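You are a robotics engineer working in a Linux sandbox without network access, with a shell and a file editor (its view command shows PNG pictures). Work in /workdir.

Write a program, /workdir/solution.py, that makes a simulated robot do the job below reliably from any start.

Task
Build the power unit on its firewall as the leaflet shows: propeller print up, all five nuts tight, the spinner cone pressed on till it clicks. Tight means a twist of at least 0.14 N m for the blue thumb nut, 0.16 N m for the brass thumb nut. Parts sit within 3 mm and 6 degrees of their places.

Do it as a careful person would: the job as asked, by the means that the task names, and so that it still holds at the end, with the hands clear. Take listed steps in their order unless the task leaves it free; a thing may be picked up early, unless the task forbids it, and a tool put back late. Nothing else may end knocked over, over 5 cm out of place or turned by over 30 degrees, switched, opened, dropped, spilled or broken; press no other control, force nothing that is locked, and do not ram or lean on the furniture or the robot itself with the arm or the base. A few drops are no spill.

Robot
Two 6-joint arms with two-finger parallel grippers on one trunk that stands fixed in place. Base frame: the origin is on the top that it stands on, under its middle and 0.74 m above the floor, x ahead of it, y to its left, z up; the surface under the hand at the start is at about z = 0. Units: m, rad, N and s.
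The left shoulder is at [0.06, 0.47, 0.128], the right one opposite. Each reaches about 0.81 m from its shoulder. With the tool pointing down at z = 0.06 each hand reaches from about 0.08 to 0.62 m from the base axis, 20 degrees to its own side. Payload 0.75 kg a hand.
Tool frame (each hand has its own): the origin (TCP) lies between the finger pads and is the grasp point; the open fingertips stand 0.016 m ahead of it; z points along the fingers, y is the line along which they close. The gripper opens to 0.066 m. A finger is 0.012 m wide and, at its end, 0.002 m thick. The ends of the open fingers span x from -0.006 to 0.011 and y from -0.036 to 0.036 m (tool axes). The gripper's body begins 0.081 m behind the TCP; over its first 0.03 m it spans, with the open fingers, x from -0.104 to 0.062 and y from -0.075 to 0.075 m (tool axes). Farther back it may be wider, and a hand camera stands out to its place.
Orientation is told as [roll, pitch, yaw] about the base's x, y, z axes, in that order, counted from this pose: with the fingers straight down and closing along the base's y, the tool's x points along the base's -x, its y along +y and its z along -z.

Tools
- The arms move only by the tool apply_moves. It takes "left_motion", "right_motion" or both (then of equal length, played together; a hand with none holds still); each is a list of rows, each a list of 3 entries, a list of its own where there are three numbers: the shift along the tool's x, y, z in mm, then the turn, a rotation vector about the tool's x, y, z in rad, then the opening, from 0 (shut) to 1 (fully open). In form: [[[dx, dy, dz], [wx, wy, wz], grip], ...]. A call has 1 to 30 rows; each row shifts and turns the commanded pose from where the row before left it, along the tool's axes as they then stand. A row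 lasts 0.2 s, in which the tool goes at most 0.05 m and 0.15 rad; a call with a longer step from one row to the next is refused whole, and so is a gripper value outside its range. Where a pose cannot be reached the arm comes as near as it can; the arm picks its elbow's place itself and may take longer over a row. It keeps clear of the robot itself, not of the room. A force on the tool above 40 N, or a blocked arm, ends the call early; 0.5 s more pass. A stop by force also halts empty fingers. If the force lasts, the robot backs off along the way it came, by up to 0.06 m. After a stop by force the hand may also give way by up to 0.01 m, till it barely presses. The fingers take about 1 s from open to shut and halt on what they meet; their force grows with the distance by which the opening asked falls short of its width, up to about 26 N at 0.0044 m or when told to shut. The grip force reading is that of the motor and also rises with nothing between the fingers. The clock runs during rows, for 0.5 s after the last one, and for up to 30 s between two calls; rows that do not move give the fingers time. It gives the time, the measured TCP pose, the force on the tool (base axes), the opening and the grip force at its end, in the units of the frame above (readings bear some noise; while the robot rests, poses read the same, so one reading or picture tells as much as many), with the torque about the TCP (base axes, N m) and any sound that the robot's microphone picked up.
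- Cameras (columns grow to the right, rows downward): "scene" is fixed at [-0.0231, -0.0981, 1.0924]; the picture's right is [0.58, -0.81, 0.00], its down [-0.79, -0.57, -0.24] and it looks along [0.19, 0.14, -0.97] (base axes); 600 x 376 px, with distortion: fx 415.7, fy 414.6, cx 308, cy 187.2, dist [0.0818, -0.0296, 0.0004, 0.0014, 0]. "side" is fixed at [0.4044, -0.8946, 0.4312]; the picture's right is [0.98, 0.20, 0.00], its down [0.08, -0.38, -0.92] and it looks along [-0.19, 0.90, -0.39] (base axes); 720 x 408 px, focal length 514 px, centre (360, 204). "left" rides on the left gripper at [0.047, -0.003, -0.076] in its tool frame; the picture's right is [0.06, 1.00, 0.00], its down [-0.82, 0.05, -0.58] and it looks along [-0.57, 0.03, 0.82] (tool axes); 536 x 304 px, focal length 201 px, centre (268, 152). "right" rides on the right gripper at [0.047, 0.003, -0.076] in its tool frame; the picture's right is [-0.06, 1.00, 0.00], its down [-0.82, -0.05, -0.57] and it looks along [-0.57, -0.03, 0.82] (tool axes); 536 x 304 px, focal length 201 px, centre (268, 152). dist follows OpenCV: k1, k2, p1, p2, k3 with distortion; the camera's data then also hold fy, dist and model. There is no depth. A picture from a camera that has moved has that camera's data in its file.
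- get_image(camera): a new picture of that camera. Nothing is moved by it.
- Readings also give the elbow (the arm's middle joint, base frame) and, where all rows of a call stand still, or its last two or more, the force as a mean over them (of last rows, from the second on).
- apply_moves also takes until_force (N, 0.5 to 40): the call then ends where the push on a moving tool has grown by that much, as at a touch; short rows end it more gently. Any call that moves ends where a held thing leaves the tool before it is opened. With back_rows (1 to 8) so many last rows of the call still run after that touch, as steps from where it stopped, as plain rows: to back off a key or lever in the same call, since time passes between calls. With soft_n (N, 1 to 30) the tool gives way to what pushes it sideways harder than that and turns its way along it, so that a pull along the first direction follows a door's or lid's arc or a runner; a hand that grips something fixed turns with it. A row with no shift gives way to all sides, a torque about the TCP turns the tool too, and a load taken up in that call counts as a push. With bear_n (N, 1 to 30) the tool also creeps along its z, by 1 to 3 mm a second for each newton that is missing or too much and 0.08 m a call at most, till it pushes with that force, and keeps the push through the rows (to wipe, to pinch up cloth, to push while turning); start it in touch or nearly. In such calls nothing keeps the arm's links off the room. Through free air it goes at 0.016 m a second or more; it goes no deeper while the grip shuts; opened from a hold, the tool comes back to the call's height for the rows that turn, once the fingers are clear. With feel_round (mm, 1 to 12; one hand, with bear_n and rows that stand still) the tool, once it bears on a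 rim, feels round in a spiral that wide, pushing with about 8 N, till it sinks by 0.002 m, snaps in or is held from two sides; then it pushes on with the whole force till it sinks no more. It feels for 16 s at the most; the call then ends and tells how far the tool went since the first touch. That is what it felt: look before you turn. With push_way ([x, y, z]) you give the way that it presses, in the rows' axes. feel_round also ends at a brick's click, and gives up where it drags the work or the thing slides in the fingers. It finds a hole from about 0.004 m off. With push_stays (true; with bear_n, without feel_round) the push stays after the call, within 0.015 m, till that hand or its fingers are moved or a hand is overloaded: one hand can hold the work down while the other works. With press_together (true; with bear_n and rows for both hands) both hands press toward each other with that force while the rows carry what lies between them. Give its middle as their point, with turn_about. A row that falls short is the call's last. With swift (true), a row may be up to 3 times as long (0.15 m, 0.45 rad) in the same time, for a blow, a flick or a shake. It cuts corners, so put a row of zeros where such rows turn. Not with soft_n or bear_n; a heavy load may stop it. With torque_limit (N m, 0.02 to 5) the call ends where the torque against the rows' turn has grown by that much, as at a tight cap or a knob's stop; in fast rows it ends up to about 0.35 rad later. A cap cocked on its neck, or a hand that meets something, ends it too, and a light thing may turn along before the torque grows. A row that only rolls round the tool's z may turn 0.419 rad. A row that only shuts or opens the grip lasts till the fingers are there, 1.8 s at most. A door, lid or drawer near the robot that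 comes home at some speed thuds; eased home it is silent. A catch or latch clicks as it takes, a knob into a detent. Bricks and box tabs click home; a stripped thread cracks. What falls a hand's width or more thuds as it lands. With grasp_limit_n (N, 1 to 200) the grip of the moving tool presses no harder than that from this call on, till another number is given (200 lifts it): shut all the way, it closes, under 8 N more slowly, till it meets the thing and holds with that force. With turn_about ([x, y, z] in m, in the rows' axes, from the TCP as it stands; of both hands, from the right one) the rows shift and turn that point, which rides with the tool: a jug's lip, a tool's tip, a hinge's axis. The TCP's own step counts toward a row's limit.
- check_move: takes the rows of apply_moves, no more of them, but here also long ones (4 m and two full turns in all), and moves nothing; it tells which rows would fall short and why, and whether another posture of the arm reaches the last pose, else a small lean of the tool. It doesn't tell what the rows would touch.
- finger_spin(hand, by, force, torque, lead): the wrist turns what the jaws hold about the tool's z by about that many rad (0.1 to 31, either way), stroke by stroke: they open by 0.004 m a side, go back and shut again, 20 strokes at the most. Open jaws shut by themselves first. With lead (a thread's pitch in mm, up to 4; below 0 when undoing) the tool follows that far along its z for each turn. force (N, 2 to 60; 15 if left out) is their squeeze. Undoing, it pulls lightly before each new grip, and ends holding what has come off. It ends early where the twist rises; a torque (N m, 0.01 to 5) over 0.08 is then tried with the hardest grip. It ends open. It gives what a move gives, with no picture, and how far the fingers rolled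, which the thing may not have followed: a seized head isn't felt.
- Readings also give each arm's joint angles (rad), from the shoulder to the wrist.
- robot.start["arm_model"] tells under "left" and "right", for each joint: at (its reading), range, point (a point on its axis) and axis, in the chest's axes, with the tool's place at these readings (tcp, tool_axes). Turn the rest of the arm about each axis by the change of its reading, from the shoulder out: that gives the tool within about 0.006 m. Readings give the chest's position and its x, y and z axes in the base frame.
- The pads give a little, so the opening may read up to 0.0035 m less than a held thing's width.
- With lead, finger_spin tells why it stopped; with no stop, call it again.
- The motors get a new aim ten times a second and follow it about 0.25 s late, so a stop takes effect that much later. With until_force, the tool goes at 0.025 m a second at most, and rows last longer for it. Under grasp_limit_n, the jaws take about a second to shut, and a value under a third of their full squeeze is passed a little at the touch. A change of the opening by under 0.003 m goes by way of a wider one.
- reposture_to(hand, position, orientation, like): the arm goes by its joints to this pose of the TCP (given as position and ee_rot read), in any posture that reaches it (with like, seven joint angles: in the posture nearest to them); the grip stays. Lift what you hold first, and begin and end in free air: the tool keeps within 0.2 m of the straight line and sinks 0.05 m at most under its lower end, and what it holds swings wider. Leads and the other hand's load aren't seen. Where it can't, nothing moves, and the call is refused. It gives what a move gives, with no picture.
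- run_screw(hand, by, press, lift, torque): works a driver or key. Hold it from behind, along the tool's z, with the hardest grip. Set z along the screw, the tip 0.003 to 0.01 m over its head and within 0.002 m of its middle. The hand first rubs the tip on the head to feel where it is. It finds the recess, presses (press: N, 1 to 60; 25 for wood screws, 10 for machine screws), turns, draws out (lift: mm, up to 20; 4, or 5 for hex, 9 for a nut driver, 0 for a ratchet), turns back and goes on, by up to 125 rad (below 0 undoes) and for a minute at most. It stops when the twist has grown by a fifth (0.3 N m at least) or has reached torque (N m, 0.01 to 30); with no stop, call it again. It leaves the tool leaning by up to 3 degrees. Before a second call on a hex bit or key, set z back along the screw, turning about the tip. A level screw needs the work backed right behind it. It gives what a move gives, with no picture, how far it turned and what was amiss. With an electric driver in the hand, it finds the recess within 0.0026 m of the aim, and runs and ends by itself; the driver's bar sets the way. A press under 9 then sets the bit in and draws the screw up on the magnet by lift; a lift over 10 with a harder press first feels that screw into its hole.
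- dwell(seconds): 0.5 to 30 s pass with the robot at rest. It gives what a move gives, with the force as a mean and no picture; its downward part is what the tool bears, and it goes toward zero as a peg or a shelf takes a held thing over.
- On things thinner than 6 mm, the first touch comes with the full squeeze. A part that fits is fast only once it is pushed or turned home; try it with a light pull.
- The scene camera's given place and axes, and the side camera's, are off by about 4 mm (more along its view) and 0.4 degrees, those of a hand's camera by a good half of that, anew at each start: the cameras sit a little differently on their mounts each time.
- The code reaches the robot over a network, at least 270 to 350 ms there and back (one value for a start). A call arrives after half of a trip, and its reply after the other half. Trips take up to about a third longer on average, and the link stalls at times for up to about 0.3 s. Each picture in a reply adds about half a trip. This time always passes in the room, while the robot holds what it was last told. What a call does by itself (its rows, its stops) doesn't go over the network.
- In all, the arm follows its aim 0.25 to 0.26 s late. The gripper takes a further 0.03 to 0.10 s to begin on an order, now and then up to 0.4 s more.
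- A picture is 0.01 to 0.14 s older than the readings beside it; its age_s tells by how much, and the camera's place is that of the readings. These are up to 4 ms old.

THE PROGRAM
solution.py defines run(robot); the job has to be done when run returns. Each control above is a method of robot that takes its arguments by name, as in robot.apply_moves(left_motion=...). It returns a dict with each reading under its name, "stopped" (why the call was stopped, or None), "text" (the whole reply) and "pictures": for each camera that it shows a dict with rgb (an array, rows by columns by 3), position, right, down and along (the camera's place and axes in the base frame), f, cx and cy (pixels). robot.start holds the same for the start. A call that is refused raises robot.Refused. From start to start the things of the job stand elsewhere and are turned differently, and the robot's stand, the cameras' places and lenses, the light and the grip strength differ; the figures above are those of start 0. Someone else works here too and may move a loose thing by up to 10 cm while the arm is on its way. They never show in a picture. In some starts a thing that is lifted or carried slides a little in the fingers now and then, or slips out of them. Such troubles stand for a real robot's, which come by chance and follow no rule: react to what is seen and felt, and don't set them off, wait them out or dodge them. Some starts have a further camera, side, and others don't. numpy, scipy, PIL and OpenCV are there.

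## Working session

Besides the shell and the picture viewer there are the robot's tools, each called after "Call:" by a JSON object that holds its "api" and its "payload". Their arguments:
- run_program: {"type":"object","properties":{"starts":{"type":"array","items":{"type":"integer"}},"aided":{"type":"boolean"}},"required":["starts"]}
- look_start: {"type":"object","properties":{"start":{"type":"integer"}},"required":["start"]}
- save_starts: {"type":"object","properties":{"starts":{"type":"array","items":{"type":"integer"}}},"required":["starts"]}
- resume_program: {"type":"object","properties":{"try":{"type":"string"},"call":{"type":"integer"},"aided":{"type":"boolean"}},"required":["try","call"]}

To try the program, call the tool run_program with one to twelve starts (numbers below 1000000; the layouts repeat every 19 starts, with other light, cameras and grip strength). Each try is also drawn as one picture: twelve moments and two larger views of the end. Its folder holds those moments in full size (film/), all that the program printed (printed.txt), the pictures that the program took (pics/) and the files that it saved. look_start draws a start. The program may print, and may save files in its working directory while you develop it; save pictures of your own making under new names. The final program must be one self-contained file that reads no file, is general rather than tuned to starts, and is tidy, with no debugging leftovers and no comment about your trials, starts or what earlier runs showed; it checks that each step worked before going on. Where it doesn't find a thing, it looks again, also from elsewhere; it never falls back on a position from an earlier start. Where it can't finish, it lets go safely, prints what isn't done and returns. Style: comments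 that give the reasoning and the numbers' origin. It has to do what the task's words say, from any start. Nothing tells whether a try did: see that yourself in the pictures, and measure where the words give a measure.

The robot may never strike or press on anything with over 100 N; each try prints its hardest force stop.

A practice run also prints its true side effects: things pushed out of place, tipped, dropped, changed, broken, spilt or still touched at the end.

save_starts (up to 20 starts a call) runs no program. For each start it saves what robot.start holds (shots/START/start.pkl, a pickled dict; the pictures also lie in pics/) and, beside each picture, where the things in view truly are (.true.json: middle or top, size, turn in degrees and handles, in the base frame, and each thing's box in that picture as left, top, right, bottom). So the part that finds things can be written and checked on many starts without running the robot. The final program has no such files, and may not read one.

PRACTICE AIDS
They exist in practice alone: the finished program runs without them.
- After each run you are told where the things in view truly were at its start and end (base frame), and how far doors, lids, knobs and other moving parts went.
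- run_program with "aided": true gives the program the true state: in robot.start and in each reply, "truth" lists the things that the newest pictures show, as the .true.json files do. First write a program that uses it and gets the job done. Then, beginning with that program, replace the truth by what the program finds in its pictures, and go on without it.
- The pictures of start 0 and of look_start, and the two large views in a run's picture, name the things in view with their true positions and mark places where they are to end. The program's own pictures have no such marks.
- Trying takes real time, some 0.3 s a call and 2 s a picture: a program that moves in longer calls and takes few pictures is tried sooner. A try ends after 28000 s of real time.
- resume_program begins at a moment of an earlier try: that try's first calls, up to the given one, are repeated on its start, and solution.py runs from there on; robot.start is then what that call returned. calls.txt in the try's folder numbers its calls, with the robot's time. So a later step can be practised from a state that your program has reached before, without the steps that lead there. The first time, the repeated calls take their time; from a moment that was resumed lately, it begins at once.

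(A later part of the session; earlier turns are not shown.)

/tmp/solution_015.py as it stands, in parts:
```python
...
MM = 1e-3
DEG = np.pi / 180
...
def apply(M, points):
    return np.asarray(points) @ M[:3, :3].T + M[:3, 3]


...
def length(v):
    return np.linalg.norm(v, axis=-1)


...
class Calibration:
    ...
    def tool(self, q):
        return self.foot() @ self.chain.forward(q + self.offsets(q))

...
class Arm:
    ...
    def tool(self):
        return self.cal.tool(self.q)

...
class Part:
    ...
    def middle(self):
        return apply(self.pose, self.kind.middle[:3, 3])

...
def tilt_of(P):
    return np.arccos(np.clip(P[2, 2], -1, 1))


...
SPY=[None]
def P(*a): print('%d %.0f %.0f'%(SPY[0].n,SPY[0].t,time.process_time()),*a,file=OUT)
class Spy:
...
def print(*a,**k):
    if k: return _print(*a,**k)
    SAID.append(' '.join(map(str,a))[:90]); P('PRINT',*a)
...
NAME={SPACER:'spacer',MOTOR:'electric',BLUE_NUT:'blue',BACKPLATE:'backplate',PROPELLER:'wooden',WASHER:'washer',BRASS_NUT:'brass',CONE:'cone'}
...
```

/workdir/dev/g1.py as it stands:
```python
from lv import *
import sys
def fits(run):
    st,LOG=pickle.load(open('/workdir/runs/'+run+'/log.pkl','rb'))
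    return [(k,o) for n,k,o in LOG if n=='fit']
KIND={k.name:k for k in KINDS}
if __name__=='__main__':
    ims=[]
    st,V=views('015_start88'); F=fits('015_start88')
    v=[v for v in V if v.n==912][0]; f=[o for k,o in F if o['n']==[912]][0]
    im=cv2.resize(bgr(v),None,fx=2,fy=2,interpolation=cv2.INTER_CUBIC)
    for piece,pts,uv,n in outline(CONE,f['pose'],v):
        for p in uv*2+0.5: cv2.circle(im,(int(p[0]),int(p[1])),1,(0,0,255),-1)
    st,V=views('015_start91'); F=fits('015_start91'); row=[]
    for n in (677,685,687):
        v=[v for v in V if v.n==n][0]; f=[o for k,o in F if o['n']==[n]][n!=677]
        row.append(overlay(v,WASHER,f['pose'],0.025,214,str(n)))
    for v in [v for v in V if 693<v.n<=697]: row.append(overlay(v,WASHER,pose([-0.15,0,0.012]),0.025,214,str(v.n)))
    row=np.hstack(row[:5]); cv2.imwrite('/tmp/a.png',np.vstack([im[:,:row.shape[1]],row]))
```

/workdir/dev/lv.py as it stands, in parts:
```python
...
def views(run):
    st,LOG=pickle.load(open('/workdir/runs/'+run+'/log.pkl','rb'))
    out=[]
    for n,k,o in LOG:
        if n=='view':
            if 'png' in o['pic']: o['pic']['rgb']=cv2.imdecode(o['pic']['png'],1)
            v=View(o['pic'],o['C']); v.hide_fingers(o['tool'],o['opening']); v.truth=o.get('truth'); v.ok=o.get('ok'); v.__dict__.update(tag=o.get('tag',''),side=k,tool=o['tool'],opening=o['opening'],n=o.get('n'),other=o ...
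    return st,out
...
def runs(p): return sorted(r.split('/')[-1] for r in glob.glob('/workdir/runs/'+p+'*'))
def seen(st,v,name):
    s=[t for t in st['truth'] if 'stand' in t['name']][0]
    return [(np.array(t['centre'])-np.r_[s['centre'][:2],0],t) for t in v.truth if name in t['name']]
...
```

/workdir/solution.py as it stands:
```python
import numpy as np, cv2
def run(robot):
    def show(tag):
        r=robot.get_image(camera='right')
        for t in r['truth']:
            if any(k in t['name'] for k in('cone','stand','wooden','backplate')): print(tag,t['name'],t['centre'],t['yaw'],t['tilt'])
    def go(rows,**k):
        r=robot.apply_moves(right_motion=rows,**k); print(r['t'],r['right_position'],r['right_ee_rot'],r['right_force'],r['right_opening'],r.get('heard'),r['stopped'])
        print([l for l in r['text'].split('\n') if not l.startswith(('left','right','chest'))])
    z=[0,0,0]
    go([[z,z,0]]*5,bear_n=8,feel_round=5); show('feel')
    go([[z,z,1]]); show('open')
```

```bash
cd /workdir && cp /tmp/solution_015.py solution.py; grep -l feel_round dev/*.py runs/0{0,1}[0-9]*/solution.py 2>/dev/null; cat > dev/g4.py <<'E'
from g1 import *
# in-hand errors in the tool frame: prior / normal fit / slid fit
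for kindname in sys.argv[1:]:
  kind=KIND[kindname.replace('_',' ')]; R=[]
  for run in runs('015'):
    st,V=views(run); F=[o for k,o in fits(run) if k=='gauge' and o['kind']==kind.name]; V={v.n:v for v in V}
    for a,b in zip(F[::2],F[1::2]):
        v=V[a['n'][0]]; m=lambda P:apply(P,kind.middle[:3,3])
        q,t=min(seen(st,v,NAME[kind]),key=lambda c:length(c[0]-m(a['prior'])))
        e=[(m(P)-q)@v.tool[:3,:3]/MM for P in (a['prior'],a['pose'],b['pose'])]
        R.append(np.r_[e[0],e[1],e[2]])
        if abs(e[0]).max()>1.6 or kind.count==1: print(run[-2:],v.n,'lean %2.0f'%(np.arccos(-v.tool[2,2])/DEG),*[x.round(1) for x in e],a['shares'],b['shares'],'tilt',t['tilt'],'%.0f %.0f'%(tilt_of(a['prior'])/DEG,tilt_of(b['pose'])/DEG))
  R=np.array(R); print(kind.name,len(R),'median',np.median(R,0),'mad',1.5*np.median(abs(R-np.median(R,0)),0))
E
python3 dev/g4.py spacer blue_nut motor backplate propeller washer brass_nut cone
```

```text
dev/t_e1.py
dev/t_e3.py
dev/t_e5.py
runs/005_start1/solution.py
runs/005_start20/solution.py
runs/005_start39/solution.py
runs/007_start3/solution.py
runs/007_start8/solution.py
runs/008_start3/solution.py
runs/008_start8/solution.py
runs/009_start3/solution.py
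runs/010_start3/solution.py
runs/010_start8/solution.py
runs/011_start8/solution.py
runs/012_start8/solution.py
runs/017_start88/solution.py
88 141 lean 17 [-1.  -0.6 -2.8] [-0.1 -0.4 -1. ] [-0.1 -0.4 -0.9] [0.83] [0.68] tilt 1 1 0
91 105 lean  0 [-0.5 -0.7 -1.8] [-0.1 -0.7 -0.7] [-0.2 -0.7 -0.6] [0.76] [0.76] tilt 1 1 0
spacer 52 median [-0.06  0.    0.08 -0.09 -0.    0.07 -0.06 -0.01  0.45] mad [0.51 0.53 0.48 0.35 0.47 0.55 0.5  0.47 1.14]
76 327 lean  5 [-0.   1.  -5.4] [ 0.9  0.9 -2.4] [ 0.8  0.8 -1.8] [0.66] [0.69] tilt 3 1 3
77 252 lean  1 [-0.4  0.4 -1.7] [-0.1  0.5  0. ] [-0.2  0.5  0.4] [0.69] [0.69] tilt 1 1 2
88 347 lean 60 [-2.8 -0.1 -0.3] [-3.1 -0.1 -0.4] [-0.9  0.   0.8] [0.28] [0.7] tilt 21 21 18
89 259 lean 34 [-2.3  0.1 -2.7] [-1.5  0.1 -2.9] [ 0.8  0.1 -4.3] [0.11] [0.34] tilt 87 89 85
92 324 lean 24 [ 1.3  0.2 -1.8] [ 1.3  0.2 -2. ] [ 1.7  0.2 -2.6] [0.8] [0.81] tilt 2 3 1
blue nut 62 median [-0.17  0.01  0.07 -0.08 -0.01  0.02  0.52  0.03 -1.05] mad [0.53 0.34 0.33 0.47 0.36 0.5  0.73 0.37 1.44]
76 191 lean  6 [-0.3  0.3 -4.3] [ 0.5  0.1 -0.9] [ 0.3  0.1 -0.1] [0.76] [0.76] tilt 1 0 0
77 180 lean  1 [-0.8 -0.  -0.5] [-0.9 -0.  -0.5] [-0.8 -0.  -0.4] [0.79] [0.79] tilt 1 1 1
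80 211 lean  6 [-0.6 -0.  -2.2] [-0.4  0.2  0.4] [-0.4  0.2  0.8] [0.77] [0.77] tilt 0 0 1
81 237 lean 24 [-0.1 -0.3 -0.1] [-0.5 -0.2  0.3] [-0.6 -0.2  0.5] [0.82] [0.82] tilt 0 0 1
82 204 lean  7 [ 0.1 -0.2 -0.1] [0.3 0.2 0.2] [0.4 0.2 0.3] [0.83] [0.83] tilt 2 2 2
82 223 lean  1 [-0.7 -1.1  0.2] [ 0.1 -0.8 -0.1] [ 0.3 -0.8 -0.3] [0.74] [0.75] tilt 1 1 1
85 183 lean  6 [0.2 0.  0.9] [ 0.3 -0.2  0.8] [ 0.4 -0.2  0.7] [0.82] [0.83] tilt 2 1 2
85 203 lean  1 [0.8 0.3 0.4] [0.5 0.1 0.5] [0.6 0.1 0.6] [0.78] [0.78] tilt 1 1 2
86 174 lean  0 [ 0.5  0.3 -0.1] [ 0.2  0.1 -0.3] [ 0.1  0.1 -0.3] [0.76] [0.76] tilt 1 0 0
88 224 lean 25 [-0.1 -0.5  0.2] [ 0.1 -0.4 -0.1] [ 0.2 -0.4 -0.1] [0.82] [0.82] tilt 1 2 2
89 211 lean  0 [ 0.4 -0.2 -0.5] [-0.1 -0.2 -0.1] [-0.2 -0.2  0. ] [0.79] [0.79] tilt 1 1 1
90 194 lean  7 [-0.7 -0.3 -5.2] [-0.3  0.1 -0. ] [-0.5 -0.   0.8] [0.72] [0.77] tilt 1 1 1
91 210 lean  0 [-0.6  0.3 -0.4] [-0.1  0.4 -0.6] [-0.   0.4 -0.6] [0.77] [0.77] tilt 1 1 1
92 235 lean  6 [ 0.1 -0.3  0.4] [ 0.3 -0.2  0.3] [ 0.4 -0.2  0.4] [0.83] [0.84] tilt 1 1 1
motor 14 median [-0.09 -0.11 -0.07  0.08  0.01 -0.04  0.14 -0.03  0.14] mad [0.76 0.24 0.66 0.37 0.24 0.58 0.4  0.29 0.6 ]
76 698 lean  1 [1.1 0.4 0.1] [0.4 0.3 0.9] [0.1 0.2 1.1] [0.74] [0.78] tilt 0 1 0
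76 708 lean  2 [-0.1  0.2  0.9] [-0.4  0.1  1.2] [-0.4  0.1  1.3] [0.75] [0.75] tilt 2 1 1
76 716 lean  1 [0.  0.7 1.4] [-0.1  0.6  1.4] [-0.1  0.6  1.6] [0.79] [0.78] tilt 2 1 2
81 662 lean  0 [ 0.4 -0.2  0.2] [ 0.1 -0.5  0.7] [ 0.1 -0.5  0.3] [0.74] [0.67] tilt 1 1 2
86 572 lean 12 [-1.1  0.1  0.1] [-1.  -0.   1.3] [-1.1 -0.   1.6] [0.71] [0.72] tilt 1 1 1
88 745 lean  1 [ 0.3 -0.4 -0.2] [-0.4 -0.1  0.5] [-0.7 -0.1  0.6] [0.7] [0.75] tilt 0 0 1
88 751 lean  2 [ 0.4 -0.5  1.2] [ 0.2 -0.4  1.6] [ 0.1 -0.4  1.7] [0.76] [0.76] tilt 1 1 1
88 758 lean  2 [-0.9 -0.2  1. ] [-0.9 -0.2  1.1] [-1.  -0.2  1. ] [0.74] [0.75] tilt 1 1 0
88 765 lean  3 [-0.6 -0.7  1.4] [-0.6 -0.7  2.7] [-0.8 -0.7  1.5] [0.7] [0.77] tilt 3 2 3
90 590 lean 12 [-0.7 -0.5  0.9] [-0.7 -0.3  2.2] [-0.9 -0.3  2.7] [0.74] [0.74] tilt 0 0 0
91 575 lean  6 [-0.1 -0.4 -0.1] [-0.6 -0.4  0.4] [-0.8 -0.4  0.7] [0.85] [0.85] tilt 1 1 1
92 637 lean  7 [0.2 0.5 0.2] [-0.2  0.4  0.5] [-0.3  0.5  0.7] [0.73] [0.73] tilt 1 1 1
backplate 12 median [-0.03 -0.23  0.59 -0.39 -0.15  1.15 -0.54 -0.14  1.18] mad [0.64 0.49 0.72 0.49 0.36 0.72 0.61 0.38 0.64]
76 740 lean  0 [ 0.8  0.4 -0.6] [ 0.4  0.4 -0.1] [-0.6  0.4  1.4] [0.61] [0.63] tilt 1 1 0
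81 684 lean  1 [-0.7  0.4  0.1] [-0.7  0.4  1.4] [-1.4  0.3  3.1] [0.64] [0.65] tilt 1 1 0
86 595 lean 17 [-0.9 -0.2 -1.8] [-0.2 -0.4  0.4] [-0.9 -0.4  2.2] [0.77] [0.83] tilt 1 1 1
88 792 lean  1 [-1.1 -1.2 -0. ] [-1.  -1.   1.5] [-2.3 -1.   4.4] [0.65] [0.71] tilt 1 1 0
90 612 lean 11 [-0.5 -1.  -0.1] [-0.2 -0.8  1.1] [-0.9 -0.8  2.6] [0.73] [0.77] tilt 1 1 1
91 603 lean  0 [ 0.4 -0.4  0.8] [-0.2 -0.4  1.5] [-1.5 -0.4  3.5] [0.6] [0.69] tilt 1 1 1
91 624 lean  0 [0.7 0.2 0.4] [0.3 0.2 1.2] [-1.5  0.2  3.3] [0.57] [0.7] tilt 0 0 1
91 647 lean 12 [-0.2 -0.4 -0.3] [-0.3 -0.5  0. ] [-0.6 -0.5  0.6] [0.69] [0.69] tilt 1 1 1
92 663 lean  5 [0.1 0.4 0.6] [-0.3  0.3  0.7] [-1.3  0.3  2.1] [0.67] [0.73] tilt 1 1 1
propeller 9 median [-0.19 -0.22 -0.02 -0.21 -0.35  1.13 -1.3  -0.37  2.58] mad [0.94 0.89 0.56 0.13 0.81 0.6  0.54 0.84 1.07]
76 766 lean  0 [0.5 0.3 0.3] [0.4 0.1 0.3] [-0.   0.2 -0.6] [0.67] [0.73] tilt 1 0 10
81 708 lean  1 [-0.7  0.   0.3] [-0.6 -0.   0.9] [-1.  -0.1  0.2] [0.5] [0.77] tilt 1 1 9
86 617 lean 12 [-0.8 -0.4 -0.2] [-0.4 -0.4  0.4] [ 0.6 -0.4  7.2] [0.68] [0.36] tilt 2 1 22
88 814 lean  1 [-1.3 -0.9  0.5] [-1.4 -0.9  0. ] [-0.6 -0.9 -3.2] [0.39] [0.57] tilt 1 1 3
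90 638 lean 12 [-1.6 -0.6  0.1] [-0.9 -0.5  1.2] [-0.4 -0.6  7.8] [0.73] [0.44] tilt 0 0 24
91 677 lean 24 [-0.1 -0.3 -0.6] [ 0.2 -0.3  0. ] [ 1.5 -0.3  4.5] [0.99] [0.6] tilt 1 1 20
91 685 lean 24 [-0.6 -0.5  0.9] [ 0.3 -0.5  2.5] [ 0.4 -0.5  4.5] [0.47] [0.69] tilt 13 1 29
91 687 lean 30 [0.4 0.  3.8] [0.4 0.1 3.9] [1.4 0.  3.4] [0.69] [0.64] tilt 7 22 45
92 689 lean  6 [-0.  -0.3  0.2] [ 0.1 -0.3  0.3] [ 1.  -0.3  7.4] [0.74] [0.22] tilt 1 1 11
washer 9 median [-0.64 -0.28  0.28  0.08 -0.35  0.37  0.45 -0.28  4.51] mad [0.93 0.47 0.34 0.51 0.29 0.53 1.21 0.26 4.27]
76 793 lean  6 [ 0.4 -0.2 -0.6] [ 0.  -0.4  0.2] [ 0.  -0.3 -0. ] [0.58] [0.55] tilt 1 1 13
81 731 lean  1 [ 0.  -0.2 -0. ] [ 0.  -0.4  0.2] [ 0.3 -0.4 -0.3] [0.68] [0.69] tilt 1 1 3
86 642 lean 11 [-0.8 -0.   0.1] [-0.2 -0.2  0.9] [ 0.2 -0.2  0.3] [0.69] [0.65] tilt 2 2 3
88 836 lean  0 [-0.2 -0.7  0.7] [-0.2 -0.5  1.9] [ 0.2 -0.6  1.1] [0.57] [0.56] tilt 1 1 19
90 660 lean 12 [-0.3 -1.2  0.6] [ 0.1 -1.   1.3] [ 0.5 -1.   0.6] [0.7] [0.71] tilt 1 1 2
92 713 lean  6 [ 0.4  0.4 -0.2] [0.3 0.4 0.1] [0.4 0.3 0.2] [0.73] [0.65] tilt 0 1 22
brass nut 6 median [-0.08 -0.16  0.06  0.02 -0.37  0.53  0.27 -0.34  0.2 ] mad [0.51 0.51 0.6  0.23 0.24 0.6  0.22 0.26 0.44]
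76 870 lean 61 [-0.7  1.4  0.5] [-0.   1.   0.3] [ 0.3  1.  -0.3] [0.73] [0.77] tilt 12 11 11
76 889 lean  7 [ 0.5 -0.3 -3.6] [ 1.1 -0.3 -1.8] [ 1.7 -0.2 -1.8] [0.42] [0.52] tilt 3 0 4
81 812 lean 60 [0.8 0.3 1.1] [0.3 0.4 0.6] [ 0.6  0.1 -1.3] [0.45] [0.72] tilt 14 13 15
81 831 lean  1 [-0.3  0.3  1.8] [-0.1  0.2  0.6] [ 1.8  0.1 -1.5] [0.38] [0.52] tilt 0 0 2
86 720 lean 56 [-3.6 -0.2 -0.8] [-1.8 -0.3  0.5] [ 0.3 -0.4 -0.6] [0.18] [0.81] tilt 20 17 20
86 741 lean  0 [0.1 0.5 1.3] [0.3 0.3 0.4] [ 1.4  0.3 -0.7] [0.4] [0.43] tilt 1 1 0
88 912 lean  1 [ 1.9 -0.7  1. ] [ 1.8 -0.4 -0.5] [ 2.1 -0.4 -1. ] [0.36] [0.38] tilt 0 0 0
92 795 lean 61 [1.4 0.6 1.1] [ 0.   0.6 -0. ] [-0.2  0.6 -0.2] [0.52] [0.58] tilt 13 15 16
92 814 lean  5 [-0.8 -0.2 -0.6] [-0.1 -0.2 -0.1] [ 2.  -0.2 -1.7] [0.3] [0.48] tilt 3 2 4
cone 9 median [ 0.13  0.27  0.95  0.03  0.25  0.3   1.41  0.06 -1.  ] mad [1.28 0.7  0.64 0.39 0.65 0.47 1.02 0.36 0.8 ]
```

```bash
cd /workdir && wc -l src/*.py && cat src/a_geom.py src/b_dims.py
```

```text
   91 src/a_geom.py
   54 src/b_dims.py
  399 src/c_arm.py
  200 src/d_view.py
  145 src/e_room.py
  317 src/f_parts.py
  180 src/g_cell.py
  165 src/h_plan.py
  352 src/i_job.py
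 1903 total
from collections import namedtuple
from dataclasses import dataclass, replace
from functools import cached_property

import cv2
import numpy as np

# ------------------------------------------------------------------------------------------------
# Geometry. Poses are 4 x 4 matrices. "World" is the stand's own frame: the origin lies on the
# table under the middle of the firewall, with the axes along the board's edges (about the base's).
# ------------------------------------------------------------------------------------------------
MM = 1e-3
DEG = np.pi / 180
EX, EY, EZ = np.eye(3)
DOWN = np.diag([-1.0, 1.0, -1.0])      # the tool's axes with the fingers straight down, yaw 0


def turn(v):
    return cv2.Rodrigues(np.asarray(v, float))[0]


def turn_of(R):
    """The rotation vector of R; exact for tiny angles too, which OpenCV rounds to zero."""
    s = np.array([R[2, 1] - R[1, 2], R[0, 2] - R[2, 0], R[1, 0] - R[0, 1]]) / 2
    return s if s @ s < 1e-6 and np.trace(R) > 0 else cv2.Rodrigues(R)[0].ravel()


def pose(p=(0, 0, 0), R=np.eye(3)):
    M = np.eye(4)
    M[:3, :3], M[:3, 3] = R, p
    return M


def inverse(M):
    return pose(-M[:3, :3].T @ M[:3, 3], M[:3, :3].T)


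def apply(M, points):
    return np.asarray(points) @ M[:3, :3].T + M[:3, 3]


def nudged(M, x):
    """M shifted by x[:3] and turned about its own origin by x[3:], both in world axes."""
    return pose(M[:3, 3] + x[:3], turn(x[3:]) @ M[:3, :3])


def difference(A, B):
    """The x for which nudged(B, x) is A."""
    return np.r_[A[:3, 3] - B[:3, 3], turn_of(A[:3, :3] @ B[:3, :3].T)]


def raised(M, dz):
    return pose(dz * EZ) @ M


def length(v):
    return np.linalg.norm(v, axis=-1)


def unit(v):
    return v / (length(v)[..., None] + 1e-12)


def wrap(a, period=2 * np.pi):
    return (a + period / 2) % period - period / 2


def bearing(v):
    return np.arctan2(v[1], v[0])


def heading(a):
    return np.array([np.cos(a), np.sin(a), 0.0])


def swing(a, b):
    """The shortest rotation vector that takes the direction a to b."""
    c = np.cross(a, b)
    return unit(c) * np.arctan2(length(c), np.dot(a, b))


def hand_pose(p, yaw, lean=0.0):
    """A tool pose whose camera faces along yaw; lean > 0 points the fingers that way too."""
    return pose(p, turn(yaw * EZ) @ turn(-lean * EY) @ DOWN)


def ring(radius, z, n=24):
    a = np.arange(n) * 2 * np.pi / n
    return np.c_[radius * np.cos(a), radius * np.sin(a), np.full(n, z)]


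# ------------------------------------------------------------------------------------------------
# Dimensions (m) of the hand and the kit, measured in calibrated hand-camera pictures.
# ------------------------------------------------------------------------------------------------
OPEN = 0.066
TIP = np.array([0.003, 0, 0.016])            # the middle of the fingers' ends in the tool frame
PINCH = np.array([0.0025, 0, 0.012])         # where they hold a part
WRIST = np.array([0, 0, -0.2])               # where the wrist's three axes meet
BOARD_MIDDLE, BOARD_HALF, BOARD_TOP = np.array([-0.0198, 0.00055]), np.array([0.165, 0.44]), 0.012
WORK_AREA = np.array([[-0.44, -0.63], [0.22, 0.62]])         # the table before the leaflet
GRID = 0.0501                                # the board's ruling, centred on the board
BASE_HALF, BASE_TOP = np.array([0.07, 0.08]), 0.028
PLY_HALF, PLY_TOP = 0.052, 0.034
STUDS = 0.0372 * np.array([[1, 1], [1, -1], [-1, -1], [-1, 1]])
STUD_TOP, SHAFT_TOP = 0.075, 0.137
# The board's three wooden rests (backplate, washer, propeller) and its four bare pegs.
RESTS, REST_TOP = BOARD_MIDDLE + np.array([[-0.09, -0.15], [-0.09, -0.235], [0.09, -0.26]]), 0.022
PEGS = BOARD_MIDDLE + np.array([[-0.09, y] for y in (0.12, 0.18, 0.24, 0.3)])


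def finger_points(width, side):
    """Points on the outline of the finger on the tool's +y (side 1) or -y, at an opening."""
    # Along z: the two x edges, how far the inner face stands back from the tip's, the thickness.
    table = np.array([[-68, -27, 27, 7, 21], [-50, -25, 25, 5.5, 20], [-30, -18, 19, 4, 16],
                      [-15, -13, 15, 2.5, 10.5], [0, -7.5, 11, 1.2, 4.5], [16, -2, 8.5, 0, 1.5]])
    z = np.r_[-68:-20:10, -19:17:5]
    low, high, back, thick = (np.interp(z, table[:, 0], column) for column in table.T[1:])
    return MM * np.vstack([np.c_[x, side * (width / 2 / MM + y), z]
                           for x in (low, (low + high) / 2, high) for y in (back, back + thick)])


def _body_points():
    """Points on the rest of the hand: the box in front, its stalk, the rail, the camera, the motor."""
    boxes = [(-120, -60, 26, -148, -88), (-60, -35, 14, -135, -108), (-27, 27, 76, -112, -68),
             (30, 63, 9, -100, -70), (-38, 38, 32, -225, -112)]
    points = []
    for x0, x1, y, z0, z1 in boxes:
        grid = np.stack(np.meshgrid(*[np.linspace(a, b, int((b - a) / 22) + 2)
                                      for a, b in ((x0, x1), (-y, y), (z0, z1))]), -1).reshape(-1, 3)
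        points.append(grid[((grid == [x0, -y, z0]) | (grid == [x1, y, z1])).any(1)])
    points = np.vstack(points)
    return MM * points[points[:, 2] < np.interp(points[:, 0], [-120, -93], [-110, -87]) + 100 * (points[:, 0] > -90)]


BODY = _body_points()


def floor_at(p):
    """The height of the bare table, board, rest or stand under the points."""
    xy = np.asarray(p)[..., :2]
    return np.select([(abs(xy) < PLY_HALF).all(-1), (abs(xy) < BASE_HALF).all(-1),
                      (length(xy[..., None, :] - RESTS) < 0.006).any(-1),
                      (abs(xy - BOARD_MIDDLE) < BOARD_HALF).all(-1)], [PLY_TOP, BASE_TOP, REST_TOP, BOARD_TOP], 0.0)
```

```bash
cd /workdir && cat src/c_arm.py
```

```text
# ------------------------------------------------------------------------------------------------
# The arm: kinematics, a calibration that maps readings to true poses, and friction-aware moves.
# ------------------------------------------------------------------------------------------------
class Trouble(Exception):
    """A step did not work out; it may be tried again."""


class NoWay(Trouble):
    """A move can't be made; the arm hasn't stirred."""


class Hopeless(Exception):
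    """The job can't go on."""


def read_pose(reply, side):
    roll, pitch, yaw = reply[side + "_ee_rot"]
    return pose(reply[side + "_position"], turn(yaw * EZ) @ turn(pitch * EY) @ turn(roll * EX) @ DOWN)


def camera_pose(picture):
    u, _, vt = np.linalg.svd(np.array([picture["right"], picture["down"], picture["along"]]).T)
    return pose(picture["position"], u @ vt)


class Chain:
    """The six moving joints as robot.start["arm_model"] tells them, in the base frame."""
    MOVING = [0, 1, 3, 4, 5, 6]

    def __init__(self, start, side):
        model, chest = start["arm_model"][side], np.array(start["chest position"])
        self.at = np.array(model["at"])[self.MOVING]
        self.points = np.array(model["point"])[self.MOVING] + chest
        self.axes = unit(np.array(model["axis"])[self.MOVING])
        self.low, self.high = np.array(model["range"])[self.MOVING].T
        u, _, vt = np.linalg.svd(np.array(model["tool_axes"]).T)
        self.tool = pose(model["tcp"] + chest, u @ vt)

    def links(self, q):
        """The tool's pose, and a point on each joint's axis with its direction."""
        R, t = np.eye(3), np.zeros(3)
        points, axes = np.empty((6, 3)), np.empty((6, 3))
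        for j in range(6):
            points[j], axes[j] = R @ self.points[j] + t, R @ self.axes[j]
            R = R @ turn(self.axes[j] * (q[j] - self.at[j]))
            t = points[j] - R @ self.points[j]
        return pose(t, R) @ self.tool, points, axes

    def forward(self, q):
        return self.links(q)[0]

    def jacobian(self, q):
        """The tool's pose, and its shift and turn per radian of each joint."""
        F, points, axes = self.links(q)
        return F, np.vstack([np.cross(axes, F[:3, 3] - points).T, axes.T])

    def solve(self, M, q):
        """Joint angles for the pose M, by Newton steps from q; None if there are none."""
        for _ in range(25):
            F, J = self.jacobian(q)
            error = difference(M, F)
            if abs(error).max() < 2e-6:
                return q
            step = J.T @ np.linalg.solve(J @ J.T + 1e-7 * np.eye(6), error)
            q = q + step * min(1, 0.4 / abs(step).max())
        return None


class Calibration:
    """Where the hand and its camera truly are for given joint readings.

    The unknowns: six joint offsets, the arm's foot in the world (shift, turn), the camera on its
    mount (shift, turn) and the sag of shoulder and elbow per metre of lever. Every picture of the
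    board adds to a least-squares fit of them, which then predicts the camera within about 0.3 mm.
    """
    SPREAD = np.r_[[0.01, 0.015, 0.015, 0.05, 0.05, 0.06], [0.08, 0.08, 0.004], [0.012, 0.012, 0.1],
                   [0.003, 0.003, 0.005], [0.005] * 3, [0.01] * 2]
    UNEXPLAINED = np.diag(np.r_[[0.2 * MM] * 3, [0.025 * DEG] * 3] ** 2)

    def __init__(self, chain, mount, stand):
        self.chain, self.mount, self.sightings = chain, mount, []
        self.prior = np.r_[np.zeros(6), -stand[:2], np.zeros(12)]
        self.x, self.cov = self.prior.copy(), np.diag(self.SPREAD ** 2)

    def foot(self):
        """Takes this arm's base frame to the world."""
        p = self.chain.points[1]
        return pose(p + self.x[6:9], turn(self.x[9:12])) @ pose(-p)

    def eye(self):
        """The camera in the tool frame."""
        return self.mount @ pose(self.x[12:15], turn(self.x[15:18]))

    def levers(self, q):
        """How far the wrist stands out from the shoulder and from the elbow."""
        _, points, axes = self.chain.links(q)
        return np.cross(points[5] - points[1:3], -EZ) @ axes[1]

    def offsets(self, q):
        return self.x[:6] + np.r_[0, self.x[18:] * self.levers(q), 0, 0, 0]

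    def tool(self, q):
        return self.foot() @ self.chain.forward(q + self.offsets(q))

    def joints(self, M, q):
        """The readings at which the tool truly has the pose M, or None."""
        true = self.chain.solve(inverse(self.foot()) @ M, q + self.x[:6])
        return None if true is None else true - self.offsets(true - self.x[:6])

    def camera(self, q):
        """The camera's pose and its derivative by the unknowns."""
        foot = self.foot()
        M, points, axes = self.chain.links(q + self.offsets(q))
        C = foot @ M @ self.eye()
        points, axes = apply(foot, points), axes @ foot[:3, :3].T
        J = np.zeros((6, 20))
        J[:3, :6], J[3:, :6] = np.cross(axes, C[:3, 3] - points).T, axes.T
        J[:3, 6:9], J[3:, 9:12] = np.eye(3), np.eye(3)
        J[:3, 9:12] = np.cross(np.eye(3), C[:3, 3] - points[1]).T
        J[:3, 12:15], J[3:, 15:18] = C[:3, :3], C[:3, :3]
        J[:, 18:] = J[:, 1:3] * self.levers(q)
        return C, J

    def predict(self, q):
        C, J = self.camera(q)
        return C, J @ self.cov @ J.T + self.UNEXPLAINED

    def add(self, q, C, information, slope):
        """Takes in one picture: the curvature and slope of its misfit at the camera pose C."""
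        soften = np.linalg.inv(np.eye(6) + information @ self.UNEXPLAINED)
        self.sightings.append((q, C, soften @ information, soften @ slope))
        for _ in range(3 if len(self.sightings) < 8 else 1):
            H, g = np.diag(self.SPREAD ** -2), (self.x - self.prior) / self.SPREAD ** 2
            for q, C, information, slope in self.sightings[:20] + self.sightings[20:][-20:]:
                predicted, J = self.camera(q)
                error = difference(predicted, C)
                weight = 1 / (1 + error @ information @ error / 60) if len(self.sightings) > 4 else 1
                H += weight * J.T @ information @ J
                g += weight * J.T @ (information @ error + slope)
            self.x, self.cov = self.x - np.linalg.solve(H, g), np.linalg.inv(H)


class Servo:
    """Keeps track of the robot's commanded pose, which it never tells, and of the joints' friction.

    Each joint is a spring behind dry friction: it stands still while its command leads it by less
    than a certain band, and trails at the band's edge once it moves. A Kalman filter estimates the
    command (shift, turn), the 7 mrad steps in which its orientation takes effect, the share by which
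    the shoulder's and the elbow's friction exceed their usual value, and the load at the wrist.
    """
    SPRING = np.array([200.0, 85, 160, 100, 55, 15])              # N m / rad
    DRAG = np.array([1.0, 6.4, 7, 0.6, 3.5, 1.5]) * 1e-3          # rad, half the band
    DRAG_PER_METRE = 0.027                                        # the shoulder's grows with its lever
    TORQUE_NOISE = np.array([1.3, 3.5, 2.5, 0.6, 1.3, 2]) * 1e-3  # rad, of a lead reckoned from the torque
    DRAG_NOISE = np.array([0.7, 2, 1.5, 0.7, 1, 1.5]) * 1e-3

    def __init__(self, cal, q):
        self.cal, self.chain = cal, cal.chain
        self.x = np.r_[np.zeros(11), 1.1]         # the robot's own gravity model is about 1.1 N short
        self.cov = np.diag(np.r_[np.zeros(9), 0.15, 0.15, 0.3] ** 2)
        self.reset(q)

    def _doubt(self, which, spread):
        self.cov[which, :], self.cov[:, which] = 0, 0
        self.cov[which, which] = np.diag(spread) ** 2

    def reset(self, q):
        """After a stop or one of the robot's own routines the command is about the measured pose."""
        self.command, self.x[6:9] = self.chain.forward(q), 0
        self._doubt(slice(0, 9), np.repeat([0.006, 0.015, 0.0023], 3))

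    def add_load(self, newtons):
        self.x[11] += newtons
        self.cov[11, 11] += (0.15 * newtons) ** 2

    def aim(self, q):
        """The joints' commands, for an arm near q."""
        aim = self.chain.solve(nudged(self.command, np.r_[0, 0, 0, self.x[6:9]]), q)
        return q if aim is None else aim

    def band(self, q):
        """The middle and the half width of each joint's band, and the middle's change per newton."""
        levers = np.r_[0, self.cal.levers(q), 0, 0, 0]
        half = (self.DRAG + np.r_[0, self.DRAG_PER_METRE * levers[1], 0, 0, 0, 0]) * (1 + np.r_[0, self.x[9:11], 0, 0, 0])
        return -self.x[11] * levers / self.SPRING, half, -levers / self.SPRING

    def commanded(self, B):
        """Rows are relative, so an error in the command's turn grows into a shift along the way."""
        step = difference(B, self.command)
        F = np.eye(12)
        F[:3, 3:6] = np.cross(np.eye(3), step[:3]).T
        self.cov = F @ self.cov @ F.T + np.diag(np.r_[[0.1 * MM] * 3, [2e-4] * 3, 0, 0, 0, 0.01, 0.01, 0.02] ** 2)
        if length(step[3:]) > 1e-6:
            self.x[6:9] = 0
            self._doubt(slice(6, 9), [0.0023] * 3)
        self.command = B

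    def observe(self, q, force, torque, moved):
        """Learns from the motors' torque, and from the lag of joints that have just moved freely.
        The force reading stems from the first three joints (as a force at the wrist), the torque
        reading from the other three."""
        _, points, axes = self.chain.links(q)
        by_torque = -np.r_[(axes[:3] * np.cross(points[4] - points[:3], force)).sum(1), axes[3:] @ torque] / self.SPRING
        lead, (middle, half, per_newton) = self.aim(q) - q, self.band(q)
        K = np.linalg.pinv(self.chain.jacobian(q + lead)[1], 1e-3)
        H = np.c_[K, K[:, 3:], np.zeros((6, 3))]
        G = H.copy()
        G[1, 9], G[2, 10], G[:, 11] = -moved[1] * half[1], -moved[2] * half[2], -per_newton
        used = np.r_[np.ones(6), moved] != 0
        H, error = np.vstack([H, G])[used], np.r_[by_torque - lead, middle + moved * half - lead][used]
        noise = np.r_[self.TORQUE_NOISE, self.DRAG_NOISE][used] ** 2
        noise *= np.maximum(1, error ** 2 / (np.diag(H @ self.cov @ H.T) + noise) / 6)    # distrust outliers
        gain = self.cov @ H.T @ np.linalg.inv(H @ self.cov @ H.T + np.diag(noise))
        self.x += gain @ error
        self.cov -= gain @ H @ self.cov
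        self.command, self.x[:6] = nudged(self.command, self.x[:6]), 0


class Arm:
    """One arm with its gripper and camera. All poses taken and given are true world poses."""

    def __init__(self, robot, side, stand):
        self.robot, self.side = robot, side
        self.chain = Chain(robot.start, side)
        mount = inverse(read_pose(robot.start, side)) @ camera_pose(robot.start["pictures"][side])
        self.cal = Calibration(self.chain, mount, stand)
        self.span = length(np.diff(self.chain.points[[1, 2, 4]], axis=0)).sum()
        self.grip, self.heard = 1.0, ""
        self.note(robot.start)
        self.servo = Servo(self.cal, self.q)

    def note(self, reply):
        """Takes in a reply's readings. The pose reads finer than the joint angles do."""
        q = np.array(reply[self.side + "_joint angles"])[Chain.MOVING]
        fine = self.chain.solve(read_pose(reply, self.side), q)
        self.q = q if fine is None or abs(fine - q).max() > 0.03 else fine
        self.opening, self.reply = reply[self.side + "_opening"], reply
        self.force = np.array(reply.get(self.side + "_mean force", reply[self.side + "_force"]))
        self.torque = np.array(reply[self.side + "_torque"])
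        self.heard += str(reply.get("heard", ""))

    @property
    def tool(self):
        return self.cal.tool(self.q)

    @property
    def rolled(self):
        """The last joint's angle, counted about the tool's z."""
        return self.q[5] * np.sign(self.chain.axes[5] @ self.chain.tool[:3, 2])

    @property
    def twist(self):
        """The torque with which the hand turns something clockwise."""
        return -self.torque @ read_pose(self.reply, self.side)[:3, 2]

    @property
    def shoulder(self):
        return apply(self.cal.foot(), self.chain.points[1])

    def joints(self, M, q=None):
        """Joint readings near q for the true pose M, or None if it is out of reach."""
        if not 0.17 < length(apply(M, WRIST) - self.shoulder) < self.span:
            return None
        if q is None:
            out, sign = bearing(apply(M, WRIST) - self.shoulder), self.chain.axes[0, 2]
            q = np.array([sign * out, 0.2, 1.5, 0, 1.4, wrap(yaw_of(M) - out) * -sign])
        q = self.cal.joints(M, q)
        # The elbow is straight at 0.2 rad and the wrist at 0; the arm is unsteady near either.
        fits = q is not None and q[2] > 0.34 and q[4] > 0.3 and abs(q[3]) < 1.7
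        return q if fits and (q > self.chain.low + 0.04).all() and (q < self.chain.high - 0.04).all() else None

    def send(self, commands, moved=None, **options):
        """Plays commanded poses, a row each or more where a step is too long for one. moved(q) tells
        which way each joint is known to have run freely. A stop is trouble, unless one of the
        robot's options may have asked for it: then the result is False."""
        rows, A = [], self.servo.command
        for B in commands:
            shift, spin = B[:3, 3] - A[:3, 3], turn_of(A[:3, :3].T @ B[:3, :3])
            rolls = length(shift) + length(spin[:2]) < 1e-8
            n = int(max(length(shift) / 0.049, length(spin) / (0.415 if rolls else 0.148))) + 1
            for i in range(n):
                row = np.r_[shift @ A[:3, :3] @ turn(spin * i / n) / MM, spin] / n
                rows.append([row[:3].round(5).tolist(), row[3:].round(8).tolist(), self.grip])
            A = B
        for i in range(0, len(rows), 30):
            try:
                self.note(self.robot.apply_moves(**{self.side + "_motion": rows[i:i + 30]}, **options))
                stopped = self.reply["stopped"] or "out of reach" in self.reply["text"] and "out of reach"
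            except self.robot.Refused as refusal:
                stopped = str(refusal)
            if stopped or "bear_n" in options:
                self.servo.reset(self.q)
                self.servo.observe(self.q, self.force, self.torque, np.zeros(6))
                if not options:
                    raise Trouble(f"{self.side} arm: {stopped}")
                return not stopped
        self.servo.commanded(A)
        self.servo.observe(self.q, self.force, self.torque, moved(self.q) if moved else np.zeros(6))
        return True

    def follow(self, path):
        """Runs along joint angles, one for each row, leading every moving joint by its friction."""
        start, at, lead, commands = self.q, self.q.copy(), self.servo.aim(self.q) - self.q, []
        way = np.zeros(6)
        for q in path:
            middle, half, _ = self.servo.band(q)
            moving = abs(q - at) > 0.0007
            way, at = np.where(moving, np.sign(q - at), way), np.where(moving, q, at)
            lead = np.where(moving, middle + way * half, np.clip(lead, middle - half, middle + half))
            commands.append(self.chain.forward(q + np.where(way == 0, (lead + middle) / 2, lead)))
        tail = np.array([start] + list(path))[-5:]
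        way *= (tail[-1] - tail[0]) * way > 0.004
        self.send(commands + commands[-1:], lambda q: way * ((q - start) * way > 0.003))

    def through(self, knots, speed=1.0):
        """Runs through the joint angles in knots, as fast as rows may go, and eases into the last."""
        knots = np.array([self.q] + list(knots))
        fine = np.concatenate([np.linspace(a, b, 6)[:-1] for a, b in zip(knots, knots[1:])] + [knots[-1:]])
        poses = [self.chain.forward(q) for q in fine]
        legs = [difference(B, A) for A, B in zip(poses, poses[1:])]
        ends = np.cumsum([0] + [max(length(d[:3]) / 0.042, length(d[3:]) / 0.135, 1e-6) for d in legs])
        left, stations, step = ends[-1], [], 0.05
        while left > 1e-9:
            stations.insert(0, left)
            left -= min(step, speed, max(left / 2, 0.25))
            step *= 2.2
        self.follow(np.array([np.interp(stations or [0], ends, joint) for joint in fine.T]).T)

    def straight(self, M, q):
        """Joint angles along the straight line from the pose at q to M, or None if it can't be done."""
        A, knots = self.cal.tool(q), []
        step = difference(M, A)
        for t in np.linspace(0, 1, int(length(step[:3]) / 0.025) + 2)[1:]:
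            q = self.joints(nudged(A, t * step), q)
            if q is None:
                return None
            knots.append(q)
        return knots

    def line(self, M, speed=1.0):
        knots = self.straight(M, self.q)
        if knots is None:
            raise NoWay(f"the {self.side} arm can't follow a straight line")
        self.through(knots, speed)

    def glide(self, point, target, step=0.004, free=True):
        """Brings a point of the tool frame to a place close by. The commanded orientation stays, so
        that its coarse steps don't upset the joints; the shift is found with the friction model."""
        T, J = self.chain.jacobian(self.q + self.cal.offsets(self.q))
        foot = self.cal.foot()
        moves = J[:3] + np.cross(J[3:].T, T[:3, :3] @ point).T
        want = apply(inverse(foot), target) - apply(T, point)
        aim, (middle, half, _) = self.servo.aim(self.q), self.servo.band(self.q)
        K = np.linalg.pinv(self.chain.jacobian(aim)[1], 1e-3)[:, :3]
        shift, start = np.zeros(3), self.q
        for _ in range(80):
            lead = aim + K @ shift - start - middle
            dq = np.clip(0, lead - half, lead + half)
            shift += 0.7 * (want - moves @ dq)
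        n = int(length(want) / step) + 1
        commands = [pose(shift * min(i + 1, n) / n) @ self.servo.command for i in range(n + 1)]
        self.send(commands, lambda q: free * np.sign(dq) * ((q - start) * np.sign(dq) > 0.003))

    def settle(self, point, target, sideways, upward, tries=4):
        """Glides till the point is at the target, within these distances, or the tries are used up."""
        for _ in range(tries):
            off = apply(self.tool, point) - target
            if length(off[:2]) < sideways and abs(off[2]) < upward:
                break
            self.glide(point, target)

    def bear(self, newtons, way, **options):
        """Sinks straight down, about so far at most, till the hand pushes with this force."""
        down = -self.cal.foot()[2, :3] @ self.servo.command[:3, :3]
        rows = min(int(max(way, 0) / 0.003) + 5, 30)      # it sinks at 0.016 m/s through free air
        return self.send([self.servo.command] * rows, bear_n=newtons, push_way=down.round(4).tolist(), **options)

    def set_grip(self, width):
        """Opens the fingers to a width (0 shuts them) and waits for them; the arm stays."""
        self.grip = float(min(width / OPEN, 1))
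        self.send([self.servo.command])

    def roll(self, angle, step=0.41, **options):
        """Turns the last joint alone; a positive angle is clockwise seen from behind the hand."""
        rows = int(abs(angle) / step) + 1
        return self.send([self.servo.command @ pose(R=turn(angle * (i + 1) / rows * EZ)) for i in range(rows)], **options)

    def rest_at(self, M):
        """Commands the middle of every joint's band at the pose M, so that the arm creeps nowhere."""
        q = self.joints(M, self.q)
        q = self.q if q is None else q
        self.send([self.chain.forward(q + self.servo.band(q)[0])])


def yaw_of(M):
    """A tool pose's yaw, once its fingers are swung back to straight down."""
    return bearing(turn(swing(M[:3, 2], -EZ)) @ -M[:3, 0])
```

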